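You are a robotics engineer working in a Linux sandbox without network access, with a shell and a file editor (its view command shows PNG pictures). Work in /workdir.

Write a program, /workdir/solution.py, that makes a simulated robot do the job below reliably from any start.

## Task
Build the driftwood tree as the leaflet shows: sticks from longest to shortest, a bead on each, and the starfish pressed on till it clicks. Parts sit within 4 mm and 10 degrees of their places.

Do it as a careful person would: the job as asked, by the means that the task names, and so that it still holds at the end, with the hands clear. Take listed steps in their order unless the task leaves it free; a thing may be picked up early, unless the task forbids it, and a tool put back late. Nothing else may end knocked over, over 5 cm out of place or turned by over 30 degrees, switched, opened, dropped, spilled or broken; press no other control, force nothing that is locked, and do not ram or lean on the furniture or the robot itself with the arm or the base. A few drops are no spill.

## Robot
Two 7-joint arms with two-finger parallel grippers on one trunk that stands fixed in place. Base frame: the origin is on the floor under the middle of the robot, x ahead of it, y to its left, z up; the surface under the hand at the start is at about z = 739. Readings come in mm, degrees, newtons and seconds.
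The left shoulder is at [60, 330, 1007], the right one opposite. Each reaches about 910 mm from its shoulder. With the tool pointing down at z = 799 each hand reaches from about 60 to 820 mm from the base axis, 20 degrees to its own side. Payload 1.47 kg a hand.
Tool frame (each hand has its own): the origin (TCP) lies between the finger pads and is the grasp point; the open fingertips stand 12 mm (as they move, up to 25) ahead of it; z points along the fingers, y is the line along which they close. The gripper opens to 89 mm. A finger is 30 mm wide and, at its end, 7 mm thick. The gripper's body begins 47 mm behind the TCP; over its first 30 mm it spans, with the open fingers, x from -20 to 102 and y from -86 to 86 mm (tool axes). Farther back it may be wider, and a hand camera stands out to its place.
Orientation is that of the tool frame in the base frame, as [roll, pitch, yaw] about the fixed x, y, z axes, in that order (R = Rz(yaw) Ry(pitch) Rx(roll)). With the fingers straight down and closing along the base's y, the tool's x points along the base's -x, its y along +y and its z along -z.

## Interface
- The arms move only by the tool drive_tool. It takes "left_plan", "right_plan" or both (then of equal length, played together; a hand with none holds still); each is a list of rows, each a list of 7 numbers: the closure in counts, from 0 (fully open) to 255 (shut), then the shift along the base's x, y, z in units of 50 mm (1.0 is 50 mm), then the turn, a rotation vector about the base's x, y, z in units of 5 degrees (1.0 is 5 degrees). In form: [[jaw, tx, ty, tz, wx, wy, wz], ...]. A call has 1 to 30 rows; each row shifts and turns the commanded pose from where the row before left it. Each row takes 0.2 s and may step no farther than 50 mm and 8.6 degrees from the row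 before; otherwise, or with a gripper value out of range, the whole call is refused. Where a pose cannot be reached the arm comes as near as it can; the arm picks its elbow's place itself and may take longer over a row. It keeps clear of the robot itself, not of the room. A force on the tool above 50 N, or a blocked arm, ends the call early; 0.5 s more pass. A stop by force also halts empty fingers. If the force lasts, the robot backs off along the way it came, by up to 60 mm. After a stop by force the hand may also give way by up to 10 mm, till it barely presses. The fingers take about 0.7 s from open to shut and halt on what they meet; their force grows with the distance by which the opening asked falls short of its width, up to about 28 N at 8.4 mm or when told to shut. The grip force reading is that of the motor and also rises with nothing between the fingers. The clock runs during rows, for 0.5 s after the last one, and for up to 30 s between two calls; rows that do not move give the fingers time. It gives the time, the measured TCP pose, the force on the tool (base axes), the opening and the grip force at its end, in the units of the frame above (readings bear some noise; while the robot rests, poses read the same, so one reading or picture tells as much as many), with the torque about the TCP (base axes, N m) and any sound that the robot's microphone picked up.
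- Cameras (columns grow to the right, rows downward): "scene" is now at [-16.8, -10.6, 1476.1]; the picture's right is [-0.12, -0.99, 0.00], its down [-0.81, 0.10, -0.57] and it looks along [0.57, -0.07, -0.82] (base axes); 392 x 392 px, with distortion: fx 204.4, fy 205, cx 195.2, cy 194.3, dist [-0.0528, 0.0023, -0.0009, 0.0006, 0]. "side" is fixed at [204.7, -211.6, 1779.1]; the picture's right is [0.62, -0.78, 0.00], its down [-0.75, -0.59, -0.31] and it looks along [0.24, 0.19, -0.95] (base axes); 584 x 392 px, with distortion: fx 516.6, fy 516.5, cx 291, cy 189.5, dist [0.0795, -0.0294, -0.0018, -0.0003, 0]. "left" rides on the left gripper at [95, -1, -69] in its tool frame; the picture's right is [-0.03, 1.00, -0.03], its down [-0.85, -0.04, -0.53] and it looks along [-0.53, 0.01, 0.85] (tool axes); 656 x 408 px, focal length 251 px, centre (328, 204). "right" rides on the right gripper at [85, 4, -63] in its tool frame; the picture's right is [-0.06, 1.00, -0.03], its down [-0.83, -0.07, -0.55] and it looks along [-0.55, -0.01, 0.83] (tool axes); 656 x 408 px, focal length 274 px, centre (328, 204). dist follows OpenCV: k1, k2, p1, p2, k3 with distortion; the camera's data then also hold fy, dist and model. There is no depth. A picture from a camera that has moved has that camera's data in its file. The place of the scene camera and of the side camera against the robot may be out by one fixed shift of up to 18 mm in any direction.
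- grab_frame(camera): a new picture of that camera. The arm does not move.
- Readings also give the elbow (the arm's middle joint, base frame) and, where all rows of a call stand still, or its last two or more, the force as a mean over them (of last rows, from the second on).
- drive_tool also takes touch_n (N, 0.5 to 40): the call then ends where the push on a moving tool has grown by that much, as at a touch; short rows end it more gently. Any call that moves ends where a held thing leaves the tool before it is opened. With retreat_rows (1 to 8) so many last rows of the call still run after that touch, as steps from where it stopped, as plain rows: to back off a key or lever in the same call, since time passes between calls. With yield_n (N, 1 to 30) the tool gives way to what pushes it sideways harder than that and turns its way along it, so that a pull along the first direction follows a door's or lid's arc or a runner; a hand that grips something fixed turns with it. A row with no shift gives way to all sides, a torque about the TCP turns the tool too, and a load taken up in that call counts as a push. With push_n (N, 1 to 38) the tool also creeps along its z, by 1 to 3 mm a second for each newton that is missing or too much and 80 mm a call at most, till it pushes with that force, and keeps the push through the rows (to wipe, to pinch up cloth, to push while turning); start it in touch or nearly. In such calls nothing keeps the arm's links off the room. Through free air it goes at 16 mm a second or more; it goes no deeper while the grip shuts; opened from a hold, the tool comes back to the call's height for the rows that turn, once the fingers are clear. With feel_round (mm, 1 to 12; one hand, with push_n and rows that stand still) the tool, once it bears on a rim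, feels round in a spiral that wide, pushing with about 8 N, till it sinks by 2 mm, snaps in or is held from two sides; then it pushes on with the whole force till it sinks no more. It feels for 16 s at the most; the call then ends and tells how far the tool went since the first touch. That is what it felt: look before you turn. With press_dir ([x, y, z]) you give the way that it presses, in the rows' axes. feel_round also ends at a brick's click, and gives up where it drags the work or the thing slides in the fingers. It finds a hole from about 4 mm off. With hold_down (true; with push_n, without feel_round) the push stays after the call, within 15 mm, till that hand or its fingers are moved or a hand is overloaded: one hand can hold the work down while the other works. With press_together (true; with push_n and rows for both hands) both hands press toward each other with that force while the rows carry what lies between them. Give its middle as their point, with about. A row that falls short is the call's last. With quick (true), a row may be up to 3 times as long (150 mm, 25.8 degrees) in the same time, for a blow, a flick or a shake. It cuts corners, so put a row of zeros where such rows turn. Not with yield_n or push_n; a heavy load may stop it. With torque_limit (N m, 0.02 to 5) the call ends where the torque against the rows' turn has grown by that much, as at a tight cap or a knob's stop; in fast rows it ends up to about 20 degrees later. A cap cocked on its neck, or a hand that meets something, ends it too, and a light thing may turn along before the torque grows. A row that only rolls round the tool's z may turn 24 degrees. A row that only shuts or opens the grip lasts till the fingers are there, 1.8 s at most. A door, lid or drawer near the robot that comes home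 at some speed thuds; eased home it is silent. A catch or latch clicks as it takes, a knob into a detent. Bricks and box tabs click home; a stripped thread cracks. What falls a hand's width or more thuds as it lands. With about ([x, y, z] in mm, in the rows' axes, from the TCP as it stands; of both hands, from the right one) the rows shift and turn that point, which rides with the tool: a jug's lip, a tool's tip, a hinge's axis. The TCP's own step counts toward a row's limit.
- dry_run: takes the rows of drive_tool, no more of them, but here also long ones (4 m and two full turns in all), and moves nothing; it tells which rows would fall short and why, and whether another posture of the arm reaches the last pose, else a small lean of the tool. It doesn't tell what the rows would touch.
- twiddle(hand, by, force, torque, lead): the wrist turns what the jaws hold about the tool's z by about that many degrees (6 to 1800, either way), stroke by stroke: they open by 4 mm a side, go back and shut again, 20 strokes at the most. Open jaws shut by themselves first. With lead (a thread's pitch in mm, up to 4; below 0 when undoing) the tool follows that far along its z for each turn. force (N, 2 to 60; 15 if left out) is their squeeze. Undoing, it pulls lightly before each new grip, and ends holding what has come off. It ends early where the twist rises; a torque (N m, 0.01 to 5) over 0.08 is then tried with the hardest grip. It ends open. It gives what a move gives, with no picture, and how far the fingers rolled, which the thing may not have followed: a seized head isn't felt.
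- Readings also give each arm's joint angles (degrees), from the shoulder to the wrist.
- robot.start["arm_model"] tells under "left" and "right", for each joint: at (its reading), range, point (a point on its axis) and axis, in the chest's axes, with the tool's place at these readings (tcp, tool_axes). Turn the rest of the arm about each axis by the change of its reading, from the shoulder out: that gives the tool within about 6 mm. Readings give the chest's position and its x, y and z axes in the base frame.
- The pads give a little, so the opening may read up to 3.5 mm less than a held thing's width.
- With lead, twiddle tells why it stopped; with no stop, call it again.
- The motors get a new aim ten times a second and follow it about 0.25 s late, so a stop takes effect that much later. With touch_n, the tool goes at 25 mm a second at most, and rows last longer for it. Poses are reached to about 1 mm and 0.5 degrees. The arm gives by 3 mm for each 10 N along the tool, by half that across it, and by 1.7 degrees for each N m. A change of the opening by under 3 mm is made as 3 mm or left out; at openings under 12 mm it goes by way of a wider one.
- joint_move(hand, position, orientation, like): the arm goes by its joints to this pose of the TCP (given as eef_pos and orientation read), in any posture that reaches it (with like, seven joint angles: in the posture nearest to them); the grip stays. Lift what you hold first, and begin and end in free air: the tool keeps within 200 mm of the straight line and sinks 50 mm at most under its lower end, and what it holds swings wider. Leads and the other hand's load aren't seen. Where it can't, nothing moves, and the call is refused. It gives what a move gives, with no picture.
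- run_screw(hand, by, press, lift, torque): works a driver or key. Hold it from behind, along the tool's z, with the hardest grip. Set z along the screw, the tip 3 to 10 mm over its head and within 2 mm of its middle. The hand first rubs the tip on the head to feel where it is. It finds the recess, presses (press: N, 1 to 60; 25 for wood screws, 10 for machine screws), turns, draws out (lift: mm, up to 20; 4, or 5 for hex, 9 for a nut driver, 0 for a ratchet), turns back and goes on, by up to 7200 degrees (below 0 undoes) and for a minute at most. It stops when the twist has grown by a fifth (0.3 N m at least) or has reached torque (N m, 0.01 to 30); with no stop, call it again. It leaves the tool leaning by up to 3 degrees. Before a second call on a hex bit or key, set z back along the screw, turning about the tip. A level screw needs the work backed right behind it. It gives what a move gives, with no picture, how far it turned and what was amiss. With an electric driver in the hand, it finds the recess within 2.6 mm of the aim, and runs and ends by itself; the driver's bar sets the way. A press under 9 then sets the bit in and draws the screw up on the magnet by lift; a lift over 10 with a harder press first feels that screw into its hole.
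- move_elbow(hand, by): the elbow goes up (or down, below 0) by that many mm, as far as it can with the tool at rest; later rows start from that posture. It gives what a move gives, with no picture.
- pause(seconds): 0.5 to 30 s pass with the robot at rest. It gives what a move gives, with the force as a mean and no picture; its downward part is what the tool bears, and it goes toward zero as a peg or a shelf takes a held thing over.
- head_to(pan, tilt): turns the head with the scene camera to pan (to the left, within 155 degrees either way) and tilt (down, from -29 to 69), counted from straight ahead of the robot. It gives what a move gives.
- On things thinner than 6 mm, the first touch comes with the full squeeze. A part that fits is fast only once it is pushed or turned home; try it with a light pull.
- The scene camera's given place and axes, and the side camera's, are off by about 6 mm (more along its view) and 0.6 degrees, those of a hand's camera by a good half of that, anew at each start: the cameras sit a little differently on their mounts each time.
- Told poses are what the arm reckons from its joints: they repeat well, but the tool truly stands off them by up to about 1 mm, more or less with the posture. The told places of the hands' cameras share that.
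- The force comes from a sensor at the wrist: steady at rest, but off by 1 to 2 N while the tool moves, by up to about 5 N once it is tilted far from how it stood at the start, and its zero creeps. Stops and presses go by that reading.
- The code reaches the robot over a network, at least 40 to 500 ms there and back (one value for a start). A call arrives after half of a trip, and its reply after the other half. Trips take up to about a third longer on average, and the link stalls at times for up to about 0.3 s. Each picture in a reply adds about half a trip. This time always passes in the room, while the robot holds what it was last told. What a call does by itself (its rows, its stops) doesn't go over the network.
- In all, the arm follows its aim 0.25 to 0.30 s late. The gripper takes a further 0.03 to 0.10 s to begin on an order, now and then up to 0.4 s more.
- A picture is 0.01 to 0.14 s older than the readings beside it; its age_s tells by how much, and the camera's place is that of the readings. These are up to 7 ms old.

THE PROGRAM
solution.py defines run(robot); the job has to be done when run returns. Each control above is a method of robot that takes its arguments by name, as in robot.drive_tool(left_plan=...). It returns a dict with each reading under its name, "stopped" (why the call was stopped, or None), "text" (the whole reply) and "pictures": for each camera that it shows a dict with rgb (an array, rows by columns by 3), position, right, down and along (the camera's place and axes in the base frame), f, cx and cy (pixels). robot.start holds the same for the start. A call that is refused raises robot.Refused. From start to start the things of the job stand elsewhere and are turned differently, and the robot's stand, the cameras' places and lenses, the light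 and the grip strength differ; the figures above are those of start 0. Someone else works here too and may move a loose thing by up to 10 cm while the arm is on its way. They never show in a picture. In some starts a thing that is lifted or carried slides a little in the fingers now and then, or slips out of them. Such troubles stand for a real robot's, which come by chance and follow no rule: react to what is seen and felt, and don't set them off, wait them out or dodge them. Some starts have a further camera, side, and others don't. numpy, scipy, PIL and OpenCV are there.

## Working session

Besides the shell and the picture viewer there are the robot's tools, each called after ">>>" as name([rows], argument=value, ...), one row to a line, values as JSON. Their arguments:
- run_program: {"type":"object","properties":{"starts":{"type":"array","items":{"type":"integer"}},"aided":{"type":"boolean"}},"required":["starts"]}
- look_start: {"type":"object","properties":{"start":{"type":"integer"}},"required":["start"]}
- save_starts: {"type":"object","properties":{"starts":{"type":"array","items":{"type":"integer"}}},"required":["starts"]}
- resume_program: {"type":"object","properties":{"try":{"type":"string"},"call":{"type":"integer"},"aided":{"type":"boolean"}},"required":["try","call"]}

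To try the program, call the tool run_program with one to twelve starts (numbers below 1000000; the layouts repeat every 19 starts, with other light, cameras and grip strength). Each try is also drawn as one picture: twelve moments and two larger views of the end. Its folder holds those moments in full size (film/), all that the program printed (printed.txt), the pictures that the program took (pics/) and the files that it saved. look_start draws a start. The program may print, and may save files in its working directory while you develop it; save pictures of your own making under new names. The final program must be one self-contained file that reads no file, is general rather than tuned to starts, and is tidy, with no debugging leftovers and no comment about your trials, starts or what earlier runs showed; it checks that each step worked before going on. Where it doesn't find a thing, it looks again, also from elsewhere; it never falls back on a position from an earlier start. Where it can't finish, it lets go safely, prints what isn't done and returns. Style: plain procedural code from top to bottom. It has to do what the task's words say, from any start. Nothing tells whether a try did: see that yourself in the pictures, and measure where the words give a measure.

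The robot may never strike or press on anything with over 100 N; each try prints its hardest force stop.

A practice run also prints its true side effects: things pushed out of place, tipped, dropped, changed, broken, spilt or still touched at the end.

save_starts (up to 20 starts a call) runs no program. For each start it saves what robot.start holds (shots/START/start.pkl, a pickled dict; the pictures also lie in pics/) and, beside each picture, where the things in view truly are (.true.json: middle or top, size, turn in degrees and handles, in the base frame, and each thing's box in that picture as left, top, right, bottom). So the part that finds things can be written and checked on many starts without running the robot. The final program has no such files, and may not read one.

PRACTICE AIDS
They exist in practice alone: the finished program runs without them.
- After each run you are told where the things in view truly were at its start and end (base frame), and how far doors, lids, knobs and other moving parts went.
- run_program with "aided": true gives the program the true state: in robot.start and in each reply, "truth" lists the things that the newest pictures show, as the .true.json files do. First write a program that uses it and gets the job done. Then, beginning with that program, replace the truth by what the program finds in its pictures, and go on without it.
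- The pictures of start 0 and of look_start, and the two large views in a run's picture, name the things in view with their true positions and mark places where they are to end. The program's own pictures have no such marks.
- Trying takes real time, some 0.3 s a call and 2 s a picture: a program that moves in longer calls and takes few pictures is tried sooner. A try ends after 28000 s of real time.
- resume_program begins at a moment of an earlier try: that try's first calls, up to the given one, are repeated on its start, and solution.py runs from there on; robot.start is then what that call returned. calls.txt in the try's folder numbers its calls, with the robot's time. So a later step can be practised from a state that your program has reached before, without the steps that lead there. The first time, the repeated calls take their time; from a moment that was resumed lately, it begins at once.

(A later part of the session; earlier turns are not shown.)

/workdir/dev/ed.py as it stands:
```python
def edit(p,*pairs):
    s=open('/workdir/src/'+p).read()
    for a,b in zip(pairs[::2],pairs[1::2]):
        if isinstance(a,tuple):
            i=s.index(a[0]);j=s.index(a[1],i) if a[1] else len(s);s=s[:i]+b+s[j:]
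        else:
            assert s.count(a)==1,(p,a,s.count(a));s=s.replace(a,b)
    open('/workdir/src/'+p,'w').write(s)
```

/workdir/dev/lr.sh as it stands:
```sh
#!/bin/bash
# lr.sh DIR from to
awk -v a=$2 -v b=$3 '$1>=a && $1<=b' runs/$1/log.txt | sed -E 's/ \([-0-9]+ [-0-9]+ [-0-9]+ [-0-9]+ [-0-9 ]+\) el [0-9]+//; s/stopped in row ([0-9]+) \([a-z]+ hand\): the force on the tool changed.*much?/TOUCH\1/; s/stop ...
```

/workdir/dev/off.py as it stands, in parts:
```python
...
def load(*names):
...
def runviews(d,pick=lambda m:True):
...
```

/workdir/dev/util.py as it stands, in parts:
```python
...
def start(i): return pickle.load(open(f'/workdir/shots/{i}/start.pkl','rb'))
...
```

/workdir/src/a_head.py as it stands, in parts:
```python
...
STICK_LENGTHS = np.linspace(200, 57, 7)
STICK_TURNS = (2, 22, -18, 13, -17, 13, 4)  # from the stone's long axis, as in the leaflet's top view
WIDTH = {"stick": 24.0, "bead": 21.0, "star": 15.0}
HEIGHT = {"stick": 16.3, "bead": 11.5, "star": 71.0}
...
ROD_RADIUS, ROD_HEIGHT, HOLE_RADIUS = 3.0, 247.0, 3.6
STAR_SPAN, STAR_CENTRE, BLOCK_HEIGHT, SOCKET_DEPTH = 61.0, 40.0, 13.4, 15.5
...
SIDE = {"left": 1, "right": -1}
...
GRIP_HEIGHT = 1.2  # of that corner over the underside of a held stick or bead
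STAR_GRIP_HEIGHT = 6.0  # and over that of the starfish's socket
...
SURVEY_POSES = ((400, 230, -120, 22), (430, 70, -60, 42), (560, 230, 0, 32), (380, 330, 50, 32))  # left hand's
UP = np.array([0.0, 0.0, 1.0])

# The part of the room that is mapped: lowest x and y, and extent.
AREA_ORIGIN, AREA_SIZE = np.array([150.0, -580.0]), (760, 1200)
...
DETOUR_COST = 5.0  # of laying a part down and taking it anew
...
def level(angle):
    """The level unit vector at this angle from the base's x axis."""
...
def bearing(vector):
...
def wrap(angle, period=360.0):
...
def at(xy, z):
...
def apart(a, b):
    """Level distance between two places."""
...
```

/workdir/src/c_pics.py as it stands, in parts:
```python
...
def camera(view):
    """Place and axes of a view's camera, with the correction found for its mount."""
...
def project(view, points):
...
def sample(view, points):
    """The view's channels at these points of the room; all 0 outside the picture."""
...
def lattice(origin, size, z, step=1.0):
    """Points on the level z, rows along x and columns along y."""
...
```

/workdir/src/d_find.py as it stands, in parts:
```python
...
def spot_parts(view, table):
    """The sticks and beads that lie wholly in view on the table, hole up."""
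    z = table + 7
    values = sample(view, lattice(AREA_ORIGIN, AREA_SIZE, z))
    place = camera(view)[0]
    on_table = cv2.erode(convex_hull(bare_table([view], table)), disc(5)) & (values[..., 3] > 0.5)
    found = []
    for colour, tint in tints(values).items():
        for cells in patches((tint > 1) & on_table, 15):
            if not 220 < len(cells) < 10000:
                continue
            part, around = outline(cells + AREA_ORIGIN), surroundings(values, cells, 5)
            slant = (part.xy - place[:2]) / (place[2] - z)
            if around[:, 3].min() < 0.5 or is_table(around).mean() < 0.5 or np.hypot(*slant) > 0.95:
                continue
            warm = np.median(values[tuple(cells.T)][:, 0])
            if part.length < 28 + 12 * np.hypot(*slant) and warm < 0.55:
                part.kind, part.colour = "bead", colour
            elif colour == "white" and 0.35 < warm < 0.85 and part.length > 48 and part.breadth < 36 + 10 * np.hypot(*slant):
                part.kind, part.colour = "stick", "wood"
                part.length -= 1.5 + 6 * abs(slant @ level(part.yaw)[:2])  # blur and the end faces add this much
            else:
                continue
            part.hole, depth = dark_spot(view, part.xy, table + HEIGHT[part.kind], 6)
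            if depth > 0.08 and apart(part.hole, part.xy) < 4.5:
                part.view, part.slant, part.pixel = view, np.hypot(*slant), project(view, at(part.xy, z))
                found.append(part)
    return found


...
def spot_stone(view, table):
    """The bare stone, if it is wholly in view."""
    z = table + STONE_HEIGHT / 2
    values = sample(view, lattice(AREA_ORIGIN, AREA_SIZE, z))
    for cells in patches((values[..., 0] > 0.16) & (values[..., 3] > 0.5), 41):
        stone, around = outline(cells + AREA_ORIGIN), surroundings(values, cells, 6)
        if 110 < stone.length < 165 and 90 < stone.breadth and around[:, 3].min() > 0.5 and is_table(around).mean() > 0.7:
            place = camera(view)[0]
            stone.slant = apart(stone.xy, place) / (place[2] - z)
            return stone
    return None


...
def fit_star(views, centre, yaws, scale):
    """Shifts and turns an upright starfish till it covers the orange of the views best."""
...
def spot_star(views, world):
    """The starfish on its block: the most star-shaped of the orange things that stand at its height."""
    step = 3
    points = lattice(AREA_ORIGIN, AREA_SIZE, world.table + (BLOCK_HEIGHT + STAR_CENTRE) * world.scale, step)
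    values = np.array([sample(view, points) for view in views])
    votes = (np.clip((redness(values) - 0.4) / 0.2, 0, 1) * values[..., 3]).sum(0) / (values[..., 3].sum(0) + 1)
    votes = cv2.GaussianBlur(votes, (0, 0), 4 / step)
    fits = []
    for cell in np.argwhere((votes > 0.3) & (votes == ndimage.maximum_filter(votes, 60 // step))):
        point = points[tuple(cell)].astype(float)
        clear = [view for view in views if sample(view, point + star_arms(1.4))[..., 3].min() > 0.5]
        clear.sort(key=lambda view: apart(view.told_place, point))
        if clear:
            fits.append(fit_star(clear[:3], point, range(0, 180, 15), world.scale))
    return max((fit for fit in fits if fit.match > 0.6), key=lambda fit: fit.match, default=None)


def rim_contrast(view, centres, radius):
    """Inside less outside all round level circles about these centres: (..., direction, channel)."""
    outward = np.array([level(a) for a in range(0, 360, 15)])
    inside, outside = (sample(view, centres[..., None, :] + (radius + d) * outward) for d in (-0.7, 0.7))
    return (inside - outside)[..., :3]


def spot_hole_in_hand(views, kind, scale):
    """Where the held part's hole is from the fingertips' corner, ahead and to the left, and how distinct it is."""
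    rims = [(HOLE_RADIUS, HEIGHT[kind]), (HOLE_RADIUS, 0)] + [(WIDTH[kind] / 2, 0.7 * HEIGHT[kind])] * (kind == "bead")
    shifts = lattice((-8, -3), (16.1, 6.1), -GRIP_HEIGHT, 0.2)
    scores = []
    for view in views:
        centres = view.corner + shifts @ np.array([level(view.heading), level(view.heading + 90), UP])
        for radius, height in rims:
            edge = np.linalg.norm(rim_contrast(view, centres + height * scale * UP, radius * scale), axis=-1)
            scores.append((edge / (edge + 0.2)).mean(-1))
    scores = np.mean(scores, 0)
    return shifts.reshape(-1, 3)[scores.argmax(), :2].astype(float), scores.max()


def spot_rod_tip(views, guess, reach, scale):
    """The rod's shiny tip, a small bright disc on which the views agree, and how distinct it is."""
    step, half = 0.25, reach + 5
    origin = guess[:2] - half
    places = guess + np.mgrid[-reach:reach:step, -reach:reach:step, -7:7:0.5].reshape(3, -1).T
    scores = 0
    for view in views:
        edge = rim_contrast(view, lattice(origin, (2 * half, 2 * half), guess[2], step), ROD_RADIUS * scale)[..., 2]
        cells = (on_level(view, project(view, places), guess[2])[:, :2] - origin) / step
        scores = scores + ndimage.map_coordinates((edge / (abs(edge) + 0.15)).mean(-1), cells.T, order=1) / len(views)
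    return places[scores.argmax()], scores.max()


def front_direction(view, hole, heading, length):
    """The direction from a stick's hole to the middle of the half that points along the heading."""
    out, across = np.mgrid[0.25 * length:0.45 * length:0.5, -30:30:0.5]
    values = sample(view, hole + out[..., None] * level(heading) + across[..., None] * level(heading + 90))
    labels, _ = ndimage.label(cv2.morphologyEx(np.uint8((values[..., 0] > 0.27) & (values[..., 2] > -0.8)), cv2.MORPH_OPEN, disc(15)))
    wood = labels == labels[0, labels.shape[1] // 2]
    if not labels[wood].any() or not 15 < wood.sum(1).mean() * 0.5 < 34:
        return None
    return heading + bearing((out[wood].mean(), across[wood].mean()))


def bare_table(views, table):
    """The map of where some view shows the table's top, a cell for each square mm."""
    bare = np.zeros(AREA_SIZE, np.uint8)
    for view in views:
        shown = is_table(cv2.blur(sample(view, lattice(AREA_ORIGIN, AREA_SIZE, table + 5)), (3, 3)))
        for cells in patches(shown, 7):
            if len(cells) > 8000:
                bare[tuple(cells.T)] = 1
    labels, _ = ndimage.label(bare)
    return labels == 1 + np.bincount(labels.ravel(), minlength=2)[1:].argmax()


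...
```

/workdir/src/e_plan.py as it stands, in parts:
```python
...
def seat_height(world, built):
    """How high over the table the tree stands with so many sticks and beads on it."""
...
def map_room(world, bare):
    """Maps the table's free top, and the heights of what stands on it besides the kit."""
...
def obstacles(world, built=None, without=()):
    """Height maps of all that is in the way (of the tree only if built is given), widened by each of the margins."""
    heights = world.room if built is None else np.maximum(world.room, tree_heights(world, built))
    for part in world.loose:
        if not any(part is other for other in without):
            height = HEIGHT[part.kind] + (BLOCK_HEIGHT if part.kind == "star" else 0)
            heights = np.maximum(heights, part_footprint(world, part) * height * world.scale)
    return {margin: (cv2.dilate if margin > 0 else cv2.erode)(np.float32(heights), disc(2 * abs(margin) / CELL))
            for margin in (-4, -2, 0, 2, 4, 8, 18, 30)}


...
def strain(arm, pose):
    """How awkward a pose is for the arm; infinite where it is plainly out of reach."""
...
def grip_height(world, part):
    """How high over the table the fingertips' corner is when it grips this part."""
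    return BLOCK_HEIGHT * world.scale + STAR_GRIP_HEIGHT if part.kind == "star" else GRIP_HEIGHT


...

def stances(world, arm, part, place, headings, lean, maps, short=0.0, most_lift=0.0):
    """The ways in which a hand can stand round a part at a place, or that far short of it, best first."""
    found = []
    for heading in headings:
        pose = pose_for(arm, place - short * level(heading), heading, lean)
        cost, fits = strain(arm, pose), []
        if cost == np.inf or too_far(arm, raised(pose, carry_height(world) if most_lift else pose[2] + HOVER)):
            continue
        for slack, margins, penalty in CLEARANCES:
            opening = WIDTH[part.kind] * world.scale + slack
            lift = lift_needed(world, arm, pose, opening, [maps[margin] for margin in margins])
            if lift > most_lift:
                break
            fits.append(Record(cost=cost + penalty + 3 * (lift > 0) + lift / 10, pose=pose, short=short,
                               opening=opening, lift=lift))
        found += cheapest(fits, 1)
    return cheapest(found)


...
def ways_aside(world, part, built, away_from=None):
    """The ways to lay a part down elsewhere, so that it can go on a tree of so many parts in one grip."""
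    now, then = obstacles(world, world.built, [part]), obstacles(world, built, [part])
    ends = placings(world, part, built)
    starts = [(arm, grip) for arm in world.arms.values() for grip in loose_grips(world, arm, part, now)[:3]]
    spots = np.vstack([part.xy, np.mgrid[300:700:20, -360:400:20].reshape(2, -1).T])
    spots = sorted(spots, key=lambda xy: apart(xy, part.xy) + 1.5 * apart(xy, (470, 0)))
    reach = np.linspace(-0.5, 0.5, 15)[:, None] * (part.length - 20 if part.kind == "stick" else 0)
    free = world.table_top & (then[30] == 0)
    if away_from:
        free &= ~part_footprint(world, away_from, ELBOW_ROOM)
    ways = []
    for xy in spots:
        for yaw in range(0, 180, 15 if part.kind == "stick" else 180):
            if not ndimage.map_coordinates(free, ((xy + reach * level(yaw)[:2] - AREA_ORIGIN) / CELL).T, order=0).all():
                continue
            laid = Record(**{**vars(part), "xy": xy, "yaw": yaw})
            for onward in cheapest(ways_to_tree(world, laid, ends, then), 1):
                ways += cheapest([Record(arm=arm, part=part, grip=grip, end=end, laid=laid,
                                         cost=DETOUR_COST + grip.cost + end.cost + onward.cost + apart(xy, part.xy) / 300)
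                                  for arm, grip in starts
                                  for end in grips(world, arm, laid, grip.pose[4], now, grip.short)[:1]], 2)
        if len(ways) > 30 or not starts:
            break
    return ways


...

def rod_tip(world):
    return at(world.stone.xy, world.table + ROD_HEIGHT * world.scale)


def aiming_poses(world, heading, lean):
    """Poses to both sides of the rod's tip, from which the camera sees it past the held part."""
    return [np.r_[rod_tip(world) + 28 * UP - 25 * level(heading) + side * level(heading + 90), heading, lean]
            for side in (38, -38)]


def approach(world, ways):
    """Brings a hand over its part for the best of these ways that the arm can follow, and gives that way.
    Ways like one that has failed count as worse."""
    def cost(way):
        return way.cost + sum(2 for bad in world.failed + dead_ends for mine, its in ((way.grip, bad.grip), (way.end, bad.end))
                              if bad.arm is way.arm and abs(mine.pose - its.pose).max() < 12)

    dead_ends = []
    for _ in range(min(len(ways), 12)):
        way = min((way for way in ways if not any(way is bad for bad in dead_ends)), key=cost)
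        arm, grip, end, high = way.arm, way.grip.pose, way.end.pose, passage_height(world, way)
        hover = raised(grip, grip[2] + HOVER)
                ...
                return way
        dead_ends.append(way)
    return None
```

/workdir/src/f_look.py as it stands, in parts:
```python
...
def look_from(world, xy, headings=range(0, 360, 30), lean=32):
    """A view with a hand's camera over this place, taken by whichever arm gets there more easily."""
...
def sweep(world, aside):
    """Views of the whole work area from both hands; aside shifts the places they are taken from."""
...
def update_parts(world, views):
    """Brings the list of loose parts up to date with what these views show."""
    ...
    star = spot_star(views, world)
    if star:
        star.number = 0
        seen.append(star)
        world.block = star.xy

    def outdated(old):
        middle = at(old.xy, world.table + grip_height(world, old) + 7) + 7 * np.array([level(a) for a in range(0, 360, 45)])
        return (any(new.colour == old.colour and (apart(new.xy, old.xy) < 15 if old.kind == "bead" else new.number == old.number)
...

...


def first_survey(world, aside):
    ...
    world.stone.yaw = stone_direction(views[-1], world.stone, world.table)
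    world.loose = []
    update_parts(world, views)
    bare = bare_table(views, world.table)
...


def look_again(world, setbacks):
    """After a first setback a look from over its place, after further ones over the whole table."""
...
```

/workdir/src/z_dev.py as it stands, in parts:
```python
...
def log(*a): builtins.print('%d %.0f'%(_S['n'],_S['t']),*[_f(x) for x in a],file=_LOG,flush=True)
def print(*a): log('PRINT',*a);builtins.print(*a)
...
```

```bash
cd /workdir && python - <<'E'
import sys;sys.path.insert(0,'/workdir/dev')
from off import *
R=np.array([level(a) for a in range(0,360,15)])
for d in ('017_start0','017_start18','017_start11','017_start1','016_start5','017_start2'):
    w=pickle.load(open(f'runs/{d}/world.pkl','rb'));o={};ref={}
    for v in runviews(d,lambda m:m['by'] in('look_wide','check_from_above') and m['n']>24):
        if v.m.by=='look_wide' and len(ref.get('white',[]))<5:
          for p in spot_parts(v,w.table): ref.setdefault(p.colour,[]).append(round(float(np.median(sample(v,at(p.hole,w.table+HEIGHT[p.kind]*w.scale)+7*R)[:,0])),2))
        b=v.m.built;name='stone' if b==0 else 'wood' if b%2 else w.colours[b//2-1]
        c=at(v.m.stone,w.table+seat_height(w,b)-(16 if d[-2:]=='t2' and b>4 else 0));pl=camera(v)[0]
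        s=sample(v,c+7.5*R)
        if s[:,3].min()>.5 and apart(c,pl)<.6*(pl[2]-c[2]): o.setdefault('%d%s'%(b,name),[]).append(round(float(np.median(s[:,0])),2))
    print(d,{k:(min(v),max(v)) for k,v in ref.items() if k in('wood','white')},{k:v[:4] for k,v in o.items()})
E
```

```text
017_start0 {'wood': (0.46, 0.54), 'white': (0.25, 0.31)} {'4blue': [-0.65], '12white': [0.27, 0.28, 0.28, 0.28]}
017_start18 {'white': (0.35, 0.35), 'wood': (0.54, 0.65)} {'0stone': [0.38, 0.37], '12white': [0.36, 0.33, 0.36, 0.36]}
017_start11 {'white': (0.3, 0.38), 'wood': (0.43, 0.52)} {'0stone': [0.34], '4blue': [-0.62], '8green': [0.03], '14green': [0.03, 0.03]}
017_start1 {'wood': (0.48, 0.52), 'white': (0.24, 0.27)} {'0stone': [0.31], '6blue': [-0.55]}
016_start5 {'wood': (0.54, 0.6), 'white': (0.34, 0.41)} {'0stone': [0.42, 0.39, 0.39, 0.42], '4white': [0.36], '6blue': [-0.72, -0.81], '11wood': [0.55, 0.58], '12blue': [-0.77, -0.56]}
017_start2 {'white': (0.27, 0.32), 'wood': (0.44, 0.54)} {'6white': [0.3, 0.27, 0.27], '7wood': [0.48, 0.44], '8green': [0.07, 0.09], '9wood': [0.45, 0.5], '10blue': [-0.67, -0.73], '11wood': [0.44, 0.49]}
```

```bash
cd /workdir && cp -r src src_bak3 && python - <<'E'
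import sys;sys.path.insert(0,'dev')
from ed import edit
edit('a_head.py',
 "STICK_TURNS = (2, 22, -18, 13, -17, 13, 4)  # from the stone's long axis, as in the leaflet's top view",
 "STICK_TURNS = (0, 24, -19, 14, -21, 16, 1)  # of their middles from the stone's long axis, as in the leaflet's top view",
 "UP = np.array([0.0, 0.0, 1.0])\n",
 "UP = np.array([0.0, 0.0, 1.0])\nCIRCLE = np.array([[np.cos(angle), np.sin(angle), 0.0] for angle in np.radians(np.arange(0, 360, 15))])\n")
edit('d_find.py',
 """            warm = np.median(values[tuple(cells.T)][:, 0])
            if part.length < 28 + 12 * np.hypot(*slant) and warm < 0.55:""",
 """            part.warm = np.median(values[tuple(cells.T)][:, 0])
            if part.length < 28 + 12 * np.hypot(*slant) and part.warm < 0.55:""",
 'elif colour == "white" and 0.35 < warm < 0.85 and','elif colour == "white" and 0.35 < part.warm < 0.85 and',
 """            stone.slant = apart(stone.xy, place) / (place[2] - z)
""","""            stone.slant, stone.warm = apart(stone.xy, place) / (place[2] - z), np.median(values[tuple(cells.T)][:, 0])
""",
 '''    """The starfish on its block: the most star-shaped of the orange things that stand at its height."""''',
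 '''    """The standing starfish: the most star-shaped of the orange things at its height."""''',
 "world.table + (BLOCK_HEIGHT + STAR_CENTRE) * world.scale, step)","world.table + (world.star_foot + STAR_CENTRE) * world.scale, step)",
 """    outward = np.array([level(a) for a in range(0, 360, 15)])
    inside, outside = (sample(view, centres[..., None, :] + (radius + d) * outward) for d in (-0.7, 0.7))""",
 """    inside, outside = (sample(view, centres[..., None, :] + (radius + d) * CIRCLE) for d in (-0.7, 0.7))""",
 "shifts = lattice((-8, -3), (16.1, 6.1), -GRIP_HEIGHT, 0.2)","shifts = lattice((-8, -1.4), (16.1, 2.9), -GRIP_HEIGHT, 0.2)",
 '''    """The rod's shiny tip, a small bright disc on which the views agree, and how distinct it is."""''',
 '''    """The rod's shiny tip, a small bright disc on which the views agree, and how distinct it is.
    The farther from the guess, the more distinct it has to be."""''',
 "    return places[scores.argmax()], scores.max()\n",
 "    best = np.argmax(scores + 0.25 * np.exp(-((places - guess) ** 2).sum(1) / 25))\n    return places[best], scores[best]\n",
 ("def front_direction","def bare_table"),"")
edit('e_plan.py',
 'height = HEIGHT[part.kind] + (BLOCK_HEIGHT if part.kind == "star" else 0)','height = HEIGHT[part.kind] + (world.star_foot if part.kind == "star" else 0)',
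 'return BLOCK_HEIGHT * world.scale + STAR_GRIP_HEIGHT if','return world.star_foot * world.scale + STAR_GRIP_HEIGHT if',
 "def stances(",'''def bad_record(ways, arm, pose):
    """What it adds to the cost of a pose that it was part of these ways, which failed."""
    return sum(2 for way in ways for stance in (way.grip, way.end) if way.arm is arm and abs(stance.pose - pose).max() < 12)


def stances(''',
 "cost, fits = strain(arm, pose), []","cost, fits = strain(arm, pose) + bad_record(world.failed, arm, pose), []",
 """        if len(ways) > 30 or not starts:
            break
""","""        if not starts or len(ways) > 30 * max(1, min((way.cost for way in ways), default=0) - least):
            break
""",
 "    ways = []\n    for xy in spots:","    ways, least = [], DETOUR_COST + min((grip.cost for _, grip in starts), default=0)\n    for xy in spots:",
 ("def rod_tip(world)","def aiming_poses"),'''def rod_tip(world):
    """Where the last few sightings put the rod's tip."""
    return np.median(world.tips[-5:], 0)


''',
 ("    def cost(way):\n        return way.cost + sum(2","    dead_ends = []\n"),'''    def cost(way):
        return way.cost + sum(bad_record(dead_ends, way.arm, stance.pose) for stance in (way.grip, way.end))

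''',
 """    Ways like one that has failed count as worse.""","""    Ways like one that it cannot follow count as worse.""",
 "        dead_ends.append(way)\n","        dead_ends.append(way)\n        world.failed.append(way)\n")
edit('f_look.py',
 """    if star:
        star.number = 0
        seen.append(star)
        world.block = star.xy
""","""    if star and all(star.match > old.match for old in world.loose if old.kind == "star"):
        star.number = 0
        seen.append(star)
        world.block = star.xy if world.star_foot else world.block
""",
 "+ 7 * np.array([level(a) for a in range(0, 360, 45)])","+ 7 * CIRCLE",
 "    world.loose = []\n","    world.top, world.tips, world.loose = world.stone, [at(world.stone.xy, world.table + ROD_HEIGHT * world.scale)], []\n",
 ("def look_again",None),'''def is_on_tree(world, part):
    """Whether a look at the tree shows this part on top, rather than the one before it."""
    view = look_from(world, world.stone.xy - [50, 0])
    if part.kind == "star":
        centre = rod_tip(world) + UP * (STAR_CENTRE - SOCKET_DEPTH) * world.scale
        return fit_star([view], centre, range(0, 180, 15), world.scale).match > 0.5
    ring = at(world.stone.xy, world.table + seat_height(world, world.built + 1)) + 7.5 * CIRCLE
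    warm = np.median(sample(view, ring)[:, 0])
    return abs(warm - part.warm) < abs(warm - world.top.warm)


def look_again(world, setbacks, way):
    """After a first setback a look from over its place, after further ones over the whole table."""
    if setbacks == 1 and way:
        update_parts(world, [look_from(world, way.part.xy)])
        return
    views = sweep(world, 35 * (setbacks % 3 - 1))
    update_parts(world, views)
    map_room(world, bare_table(views, world.table))


''')
E
grep -n "lead_down\|>lead" runs/01[67]*/log.txt | head -0
for d in 016_start5 017_start0 017_start1 017_start11 017_start18; do grep -A3 ">lead_down" runs/$d/log.txt | awk '/>lead/{s=$5;l=$6;next} /stopped in row/{gsub(/[\],]/,"",$7); printf "%.1f%s ",$7-s,(l>0?"L":"")}'; echo; done; for d in 017_start0 017_start1; do n=$(grep ">add_to_tree.*star" runs/$d/log.txt | cut -d' ' -f1); dev/lr.sh $d $((n+4)) $((n+40)) 110 | grep -v truth | cut -d' ' -f3- | tr '\n' '|' | sed 's/mv . //g'; echo; done
```

```text
3.0 -5.4 -3.6 67.7 5.2 0.7 -6.6 6.2 81.6 3.1 
-0.5 -0.5 -0.5 -1.0 -0.9 -1.1 -1.1 -1.6 -2.1 -1.8 -2.0 -2.2 -2.6 -2.4 
-1.0 -0.7 -1.0 -0.4 0.3 -2.2 -2.0 -2.6 -3.1 -2.8 -3.6 -3.0 -3.9 -3.8 
-1.5 -2.1 -2.1 -1.6 165.2 26.4 -3.3 -3.3 -3.9 -3.7 -4.6 -4.5 -5.0 -4.6 
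0.0 0.2 -0.8 -1.0 -1.6 -1.9 -2.0 -1.5 -3.2 -3.6 -4.2 -4.2 
[452.4 -312.7 821.9] 10 F (0.2 0.3 -0.3) w 31.6 |[451.9 -312.7 768.1] 10 F (0.4 0.1 0.1) w 31.6 |[451.5 -313.0 758.5] 10 F (0.4 0.2 0.1) w 31.6 |[451.8 -312.9 758.6] 10 F (0.5 0.2 1.3) w 14.8 |[451.9 -312.7 783.7] 10 F (0.4 0.7 -0.3) w 14.8 |[451.4 -312.9 1021.5] 10 F (0.3 0.3 -0.4) w 14.8 |[515.7 -114.4 1014.9] 67 F (0.4 -0.8 -0.4) w 14.8 |[585.0 -144.6 1013.6] 67 F (0.4 -0.4 -0.3) w 14.8 |spot_rod_tip -> ([558.9 -105.5 983.4] 0.75) |aim_at_rod -> [559.0 -105.4 989.4] |[558.2 -105.0 1003.4] 74 F (0.8 -0.4 -0.7) w 14.8 |[559.6 -105.3 997.0] 74 F (0.7 -0.7 -0.2) w 14.8 |[559.3 -104.9 980.6] 74 F (0.7 -0.5 -0.4) w 14.8 |start_on_rod -> True |[559.3 -104.9 980.9] 74 F (0.5 -0.7 -0.5) w 14.8 |[559.4 -104.8 978.6] 74 F (0.4 -0.7 0.2) w 14.8 TOUCH6 |[559.4 -105.0 978.4] 74 F (0.1 0.4 3.7) w 14.8 |[559.4 -105.0 978.3] 74 F (-1.5 -0.8 6.8) w 14.8 |[559.5 -104.8 978.3] 75 F (-3.0 -1.4 9.6) w 14.8 |[559.6 -104.7 978.2] 75 F (-1.0 0.0 12.8) w 14.8 |[559.6 -104.6 978.2] 75 F (-2.1 -0.1 15.6) w 14.8 |[559.8 -104.5 977.9] 75 F (-3.5 -0.5 19.4) w 14.8 |[559.2 -104.8 977.1] 75 F (-4.0 -0.1 21.1) w 14.8 {'heard': 'snap'}|[559.2 -104.8 977.1] 75 F (-1.0 1.3 15.2) w 14.8 |[559.1 -104.8 977.1] 75 F (2.0 2.2 8.2) w 14.8 |[559.0 -104.9 977.2] 75 F (3.1 2.1 4.3) w 14.8 |[559.1 -104.8 977.1] 75 F (1.7 1.1 2.5) w 14.8 |[559.0 -105.0 977.1] 75 F (1.8 1.9 1.5) w 14.8 |[559.0 -105.0 977.1] 75 F (2.8 1.5 -0.5) w 14.8 |press_home -> True |[558.2 -106.5 977.8] 74 F (0.6 -0.5 -0.3) w 31.6 |[558.4 -106.7 998.3] 75 F (0.7 -0.7 -0.3) w 31.6 |[558.7 -106.7 1109.4] 74 F (0.6 -0.7 -0.3) w 31.6 |>make_safe |[399.6 469.8 1069.3] 0 F (1.6 0.4 0.7) w 37.6 |[399.3 469.8 1109.5] 0 F (1.5 0.3 1.0) w 37.6 |[399.4 469.8 1109.4] 0 F (1.6 0.5 1.0) w 37.6 |[400.6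 -469.4 1109.2] 0 F (0.2 0.0 -0.2) w 31.6 |PRINT The tree is built.|JUDGE 15 d200/-3 s d176/+0 s d152/-2 s d129/+1 s d105/-5 s d81/+4 s d57/-5 s s61/+0 top 20.0|END real 1375.7 cpu 43.35|
[537.3 -242.4 765.4] 124 F (0.3 -0.7 -0.7) w 31.6 {'stops so far': 1}|[537.2 -243.2 759.9] 124 F (0.5 -0.8 -0.8) w 31.6 TOUCH5 {'stops so far': 1}|[537.5 -243.3 760.2] 124 F (0.7 -1.2 0.2) w 15.3 {'stops so far': 1}|[537.4 -243.3 784.8] 124 F (0.5 -0.9 -1.1) w 15.3 {'stops so far': 1}|[536.7 -243.1 1019.8] 124 F (0.3 -0.9 -1.5) w 15.3 {'stops so far': 1}|[474.2 46.6 1013.9] -9 F (-0.2 -0.5 0.8) w 15.3 {'stops so far': 1}|[460.2 -27.6 1015.0] -9 F (-0.5 -0.2 0.3) w 15.3 {'stops so far': 1}|spot_rod_tip -> ([491.3 4.5 981.3] 0.81) |aim_at_rod -> [487.4 5.2 987.3] |[488.1 5.3 1001.5] -7 F (-0.2 -1.0 0.0) w 15.3 {'stops so far': 1}|[487.1 5.5 995.0] -7 F (-0.1 -0.4 0.7) w 15.3 {'stops so far': 1}|[488.3 5.0 981.3] -7 F (2.7 -0.7 5.9) w 15.3 {'stops so far': 1}|start_on_rod -> True |[488.2 5.0 981.3] -7 F (2.7 -0.7 5.8) w 15.3 {'stops so far': 1}|[488.4 4.8 981.3] -7 F (2.6 -0.2 2.5) w 15.3 TOUCH5 {'stops so far': 1}|[488.4 5.2 981.3] -7 F (2.7 -1.3 5.9) w 15.3 {'stops so far': 1}|[488.5 5.1 981.2] -7 F (2.8 -1.5 9.3) w 15.3 {'stops so far': 1}|[488.6 5.0 981.1] -7 F (3.6 -1.3 12.4) w 15.3 {'stops so far': 1}|[489.0 5.1 981.0] -7 F (3.5 -2.5 15.0) w 15.3 {'stops so far': 1}|[488.9 5.1 980.9] -7 F (4.5 -1.7 17.7) w 15.3 {'stops so far': 1}|[489.2 5.2 980.6] -7 F (4.3 -2.5 21.7) w 15.3 {'stops so far': 1}|[488.9 5.3 980.0] -7 F (5.8 -2.0 23.9) w 15.3 {'heard': 'snap' 'stops so far': 1}|[487.7 5.3 980.3] -7 F (4.8 -1.5 18.3) w 15.3 {'stops so far': 1}|[487.0 4.9 980.6] -7 F (4.6 0.0 11.9) w 15.3 {'stops so far': 1}|[487.7 5.0 980.3] -7 F (4.1 0.2 9.1) w 15.3 {'stops so far': 1}|[487.7 5.0 980.3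] -7 F (3.5 0.5 6.3) w 15.3 {'stops so far': 1}|press_home -> True |[488.2 5.0 980.4] -7 F (0.0 -0.4 0.8) w 31.6 {'stops so far': 1}|[486.6 3.6 995.9] -7 F (0.0 -0.3 0.7) w 31.6 {'stops so far': 1}|[485.7 4.4 1110.2] -7 F (-0.1 -0.4 0.4) w 31.6 {'stops so far': 1}|>make_safe |[400.3 469.9 1070.0] 0 F (0.0 0.5 -0.3) w 37.7 {'stops so far': 1}|[400.2 470.2 1110.3] 0 F (0.2 0.4 -0.3) w 37.7 {'stops so far': 1}|[400.2 470.0 1110.1] 0 F (0.1 0.8 0.0) w 37.7 {'stops so far': 1}|[399.9 -469.8 1110.7] 0 F (0.4 -0.4 0.5) w 31.6 {'stops so far': 1}|PRINT The tree is built.|JUDGE 14 d198/-2 s d174/+1 d151/-43 s d127/+32 s d103/-34 s d80/+31 s d56/-14 s s60/+0 top 21.0|END real 1079.62 cpu 24.78|
```

```bash
cd /workdir && n=$(grep ">add_to_tree.*star" runs/017_start1/log.txt | cut -d' ' -f1); grep SURVEY runs/017_start1/log.txt | cut -c1-60; dev/lr.sh 017_start1 $n $((n+7)) 330 | sed "s/{'stops so far': 1}//"; grep -n -B7 "Setback" runs/017_start1/log.txt | grep -v truth | cut -c1-260 | head -24
```

```text
24 44 SURVEY 736.29 1.01 {xy=[491.3, 4.3] yaw=-8.94} {xy=[65
426 804 >add_to_tree {arm=right part={kind=star colour=orange xy=[538.1 -242.6] yaw=124.51 match=0.8 number=0} grip={cost=2.25 pose=[538.1 -242.6 755.8 124.5 36.0] short=0.0 opening=31.18 lift=0.0} end={cost=0.45 pose=[492.0 5.5 972.9 -8.9 36.0] short=0.0 opening=31.18 lift=0.0} cost=3.0}
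427 807 mv r [537.7 -242.9 834.9] 124 F (0.4 -0.7 -0.9) w 35.6 
428 807 truth ((stone tre (491.0 5.0 860.0) 171.0 0) (starfish (538.0 -243.0 785.0) -56.0 0) (peg block (522.0 -251.0 749.0) -108.0 0))
428 807 check_from_above -> None 
429 809 mv r [536.9 -243.1 820.2] 124 F (0.4 -0.5 -0.7) w 31.6 
430 812 mv r [537.3 -242.4 765.4] 124 F (0.3 -0.7 -0.7) w 31.6 
431 814 mv r [537.2 -243.2 759.9] 124 F (0.5 -0.8 -0.8) w 31.6 TOUCH5 
432 815 mv r [537.5 -243.3 760.2] 124 F (0.7 -1.2 0.2) w 15.3 
433 817 mv r [537.4 -243.3 784.8] 124 F (0.5 -0.9 -1.1) w 15.3 
183-138 274     mv l [490.3, 5.6, 820.2] -30 F (0.4 0.2 0.2) w 37.2 (103 58 -72 148 -22 -56 67) el 1146  
184-139 276     mv l [489.3, 6.7, 840.0] -30 F (0.5 0.6 0.2) w 37.2 (105 54 -76 149 -26 -53 66) el 1165  
185-140 278     mv l [490.0, 6.3, 1059.0] -30 F (0.1 0.5 0.0) w 37.2 (139 27 -124 124 -106 -27 119) el 1280  
186-141 283     mv l [400.4, 469.8, 1059.2] 0 F (0.4 0.4 0.6) w 37.2 (-26 -41 -2 141 14 55 -33) el 1261  
187-142 286     mv r [333.7, 274.6, 1059.5] 143 F (-0.1 -1.0 -1.4) w 88.8 (17 49 56 62 17 77 -86) el 1176  
188-143 286 >add_to_tree  {arm=right part={xy=[333.7, 274.9] yaw=-37.44 kind=stick colour=wood number=2} grip={cost=4.65 pose=[333.7, 274.9, 737.5, 142.6, 57.3] short=0.0 opening=38.29 lift=0.0} end={cost=0.98 pose=[491.8, 5.3, 832.2, -26.9, 57.3] short=0.0 op
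189-144 289     mv r [334.0, 282.6, 851.6] 146 F (-0.2 -2.0 -2.5) w 44.8 (16 61 52 77 15 58 -102) el 1119 stopped in row 7 (right hand): the arm was blocked; the commanded pose {'the right forearm leant on something, up to 42 N': '', 'stops so far': 1}
190:144 289 PRINT Setback: a move was stopped: stopped in row 7 (right hand): the arm was blocked; the commanded pose is now the measured one.
```

```bash
cd /workdir && cat > dev/fk.py <<'E'
import sys;sys.path.insert(0,'/workdir/dev')
from off import *
import re
S0=pickle.load(open('/workdir/shots/0/start.pkl','rb'))
def fk(h,q,chest=None):
    m=S0['arm_model'][h];P=np.array(m['point']+[m['tcp']],float);A=np.array(m['axis'],float)
    for j in range(7):
        R=Rotation.from_rotvec(A[j]*(q[j]-m['at'][j]),degrees=True);P[j+1:]=P[j]+R.apply(P[j+1:]-P[j])
        if j<6:A[j+1:]=R.apply(A[j+1:])
    return P+S0['chest position'],A
def moves(d):
    for l in open(f'/workdir/runs/{d}/log.txt'):
        m=re.search(r'^(\d+) .*mv ([lr]) \[(.*?)\] (\S+) F.*\(([-0-9 ]+)\) el',l)
        if m: yield int(m[1]),{'l':'left','r':'right'}[m[2]],np.array(eval(m[3])),float(m[4]),np.array(m[5].split(),float)
if __name__=='__main__':
    P,A=fk('right',[16,61,52,77,15,58,-102]);print(P.round(),A.round(2))
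    tip=np.array([491,5,981.]);u=A[4];t=(tip-P[4])@u;print(t,tip-P[4]-t*u,np.linalg.norm(tip-P[4]-t*u))
    rows=[]
    for d in [f.split('/')[-2] for f in glob.glob('/workdir/runs/01[67]*/log.txt')]:
        for n,h,c,hd,q in moves(d):
            if c[2]>860:continue
            P,A=fk(h,q);back=P[0]-P[4];b=back/np.linalg.norm(back);u=A[4]*np.sign(A[4]@b)
            up=UP-b*b[2];up/=np.linalg.norm(up);sd=np.cross(b,up)
            rows.append((np.linalg.norm(back),np.degrees(np.arccos(u@b)),SIDE[h]*np.degrees(np.arctan2(u@sd,u@up)),SIDE[h]*wrap(hd-bearing(-back)),P[3][2]))
    rows=np.array(rows)
    for lo in range(200,660,60):
        r=rows[(rows[:,0]>=lo)&(rows[:,0]<lo+60)]
        if len(r):print(lo,len(r),'bend',np.percentile(r[:,1],[0,100]).round(),'swivel',np.percentile(r[:,2],[0,5,50,95,100]).round(),'elbow z min',r[:,4].min().round())
    for lo in range(-150,150,30):
        r=rows[(rows[:,3]>=lo)&(rows[:,3]<lo+30)]
        if len(r):print('twist',lo,len(r),'swivel',np.percentile(r[:,2],[0,5,50,95,100]).round())
E
python dev/fk.py; ls runs/017_start1 runs/017_start1/film | head -30 | tr '\n' ' '
```

```text
[[  60. -330. 1007.]
 [  60. -330. 1007.]
 [ 306. -259. 1149.]
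 [ 310. -215. 1121.]
 [ 460.   87. 1024.]
 [ 460.   87. 1024.]
 [ 452.  192.  960.]
 [ 356.  271.  876.]] [[ 0.    0.    1.  ]
 [-0.28  0.96  0.  ]
 [ 0.84  0.24  0.48]
 [-0.54  0.49  0.69]
 [ 0.26  0.87 -0.42]
 [-0.31  0.48  0.82]
 [-0.64  0.53 -0.56]]
-45.823394400959394 [ 42.43425692 -42.19458899 -62.32030064] 86.39947553051023
200 14 bend [69. 71.] swivel [-63. -61.  44.  52.  53.] elbow z min 1132.0
260 150 bend [65. 69.] swivel [-72. -54.   4.  75.  84.] elbow z min 1007.0
320 307 bend [61. 65.] swivel [-52. -41.  -3.  54.  75.] elbow z min 1031.0
380 567 bend [55. 60.] swivel [-58. -36.  -1.  43.  85.] elbow z min 1010.0
440 441 bend [49. 55.] swivel [-59. -25.  13.  35.  53.] elbow z min 1067.0
500 166 bend [41. 48.] swivel [-56. -53.  -3.  32.  47.] elbow z min 1072.0
560 55 bend [35. 40.] swivel [-61. -60.  20.  45.  46.] elbow z min 1049.0
twist -150 6 swivel [14. 14. 16. 17. 17.]
twist -120 106 swivel [-31. -28.  18.  46.  47.]
twist -90 206 swivel [-32. -15.  16.  79.  85.]
twist -60 283 swivel [-26. -22.  14.  37.  58.]
twist -30 570 swivel [-58. -25.   1.  58.  84.]
twist 0 307 swivel [-72. -57.  -7.  38.  50.]
twist 30 152 swivel [-56. -53. -17.  25.  29.]
twist 60 45 swivel [-54. -53.  -2.  23.  23.]
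twist 90 15 swivel [-12. -12.  12.  19.  20.]
twist 120 15 swivel [-52. -52. -51. -38. -37.]
runs/017_start1: calls.txt film film.png log.txt pics printed.txt solution.py views.pkl world.pkl  runs/017_start1/film: 00_0s.png 01_37s.png 02_76s.png 03_110s.png 04_159s.png 05_224s.png 06_286s.png 07_395s.png 08_542s.png 09_671s.png 10_788s.png 11_861s.png 
```

```bash
cd /workdir && python - <<'E'
import cv2,numpy as np
a=[cv2.imread(f'runs/017_start1/film/{f}.png') for f in('06_286s','08_542s')];print(a[0].shape)
cv2.imwrite('view/a.png',np.hstack(a))
E
```

```text
(400, 640, 3)
```

View /workdir/view/a.png

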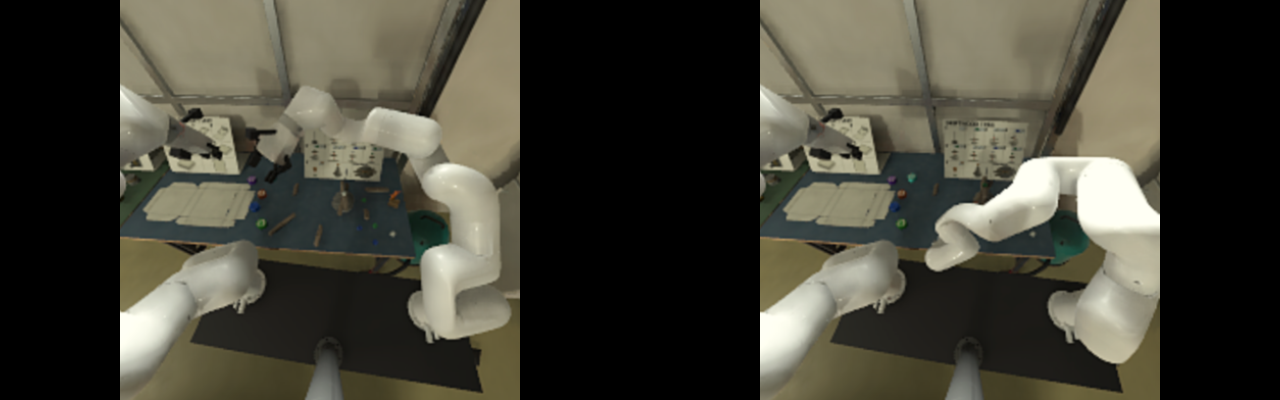

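```bash
cd /workdir && python - <<'E'
import sys;sys.path.insert(0,'/workdir/dev')
from off import *
ims=[]
for d in ('017_start1','017_start0','016_start5','017_start11'):
    v=runviews(d,lambda m:m['by']=='check_from_above' and m['built']==14)[0]
    t=[t for t in v.m.truth if 'starf' in t['name']][0];p=project(v,np.array(t['centre'])).astype(int)
    print([(t['centre'],t['size'],t['yaw']) for t in v.m.truth if 'starf' in t['name'] or 'block' in t['name']])
    a=cv2.resize(cv2.getRectSubPix(v.rgb[:,:,::-1].copy(),(200,200),(float(p[0]),float(p[1]))),None,fx=1.8,fy=1.8)
    u=runviews(d,lambda m:m['by']=='aim_at_rod' and m['built']==14)[0]
    b=cv2.resize(u.rgb[:,124:532,::-1],(360,360));ims.append(np.vstack([a,b]))
cv2.imwrite('view/a.png',np.hstack(ims))
E
```

```text
[([538.0, -243.0, 785.0], [61.0, 15.0, 72.0], -56.0), ([522.0, -251.0, 749.0], [48.0, 48.0, 25.0], -108.0)]
[([452.0, -313.0, 788.0], [61.0, 15.0, 71.0], 10.0)]
[([556.0, -182.0, 803.0], [69.0, 17.0, 81.0], -164.0)]
[([594.0, -189.0, 798.0], [67.0, 17.0, 78.0], 64.0), ([596.0, -204.0, 757.0], [52.0, 52.0, 27.0], -106.0)]
```

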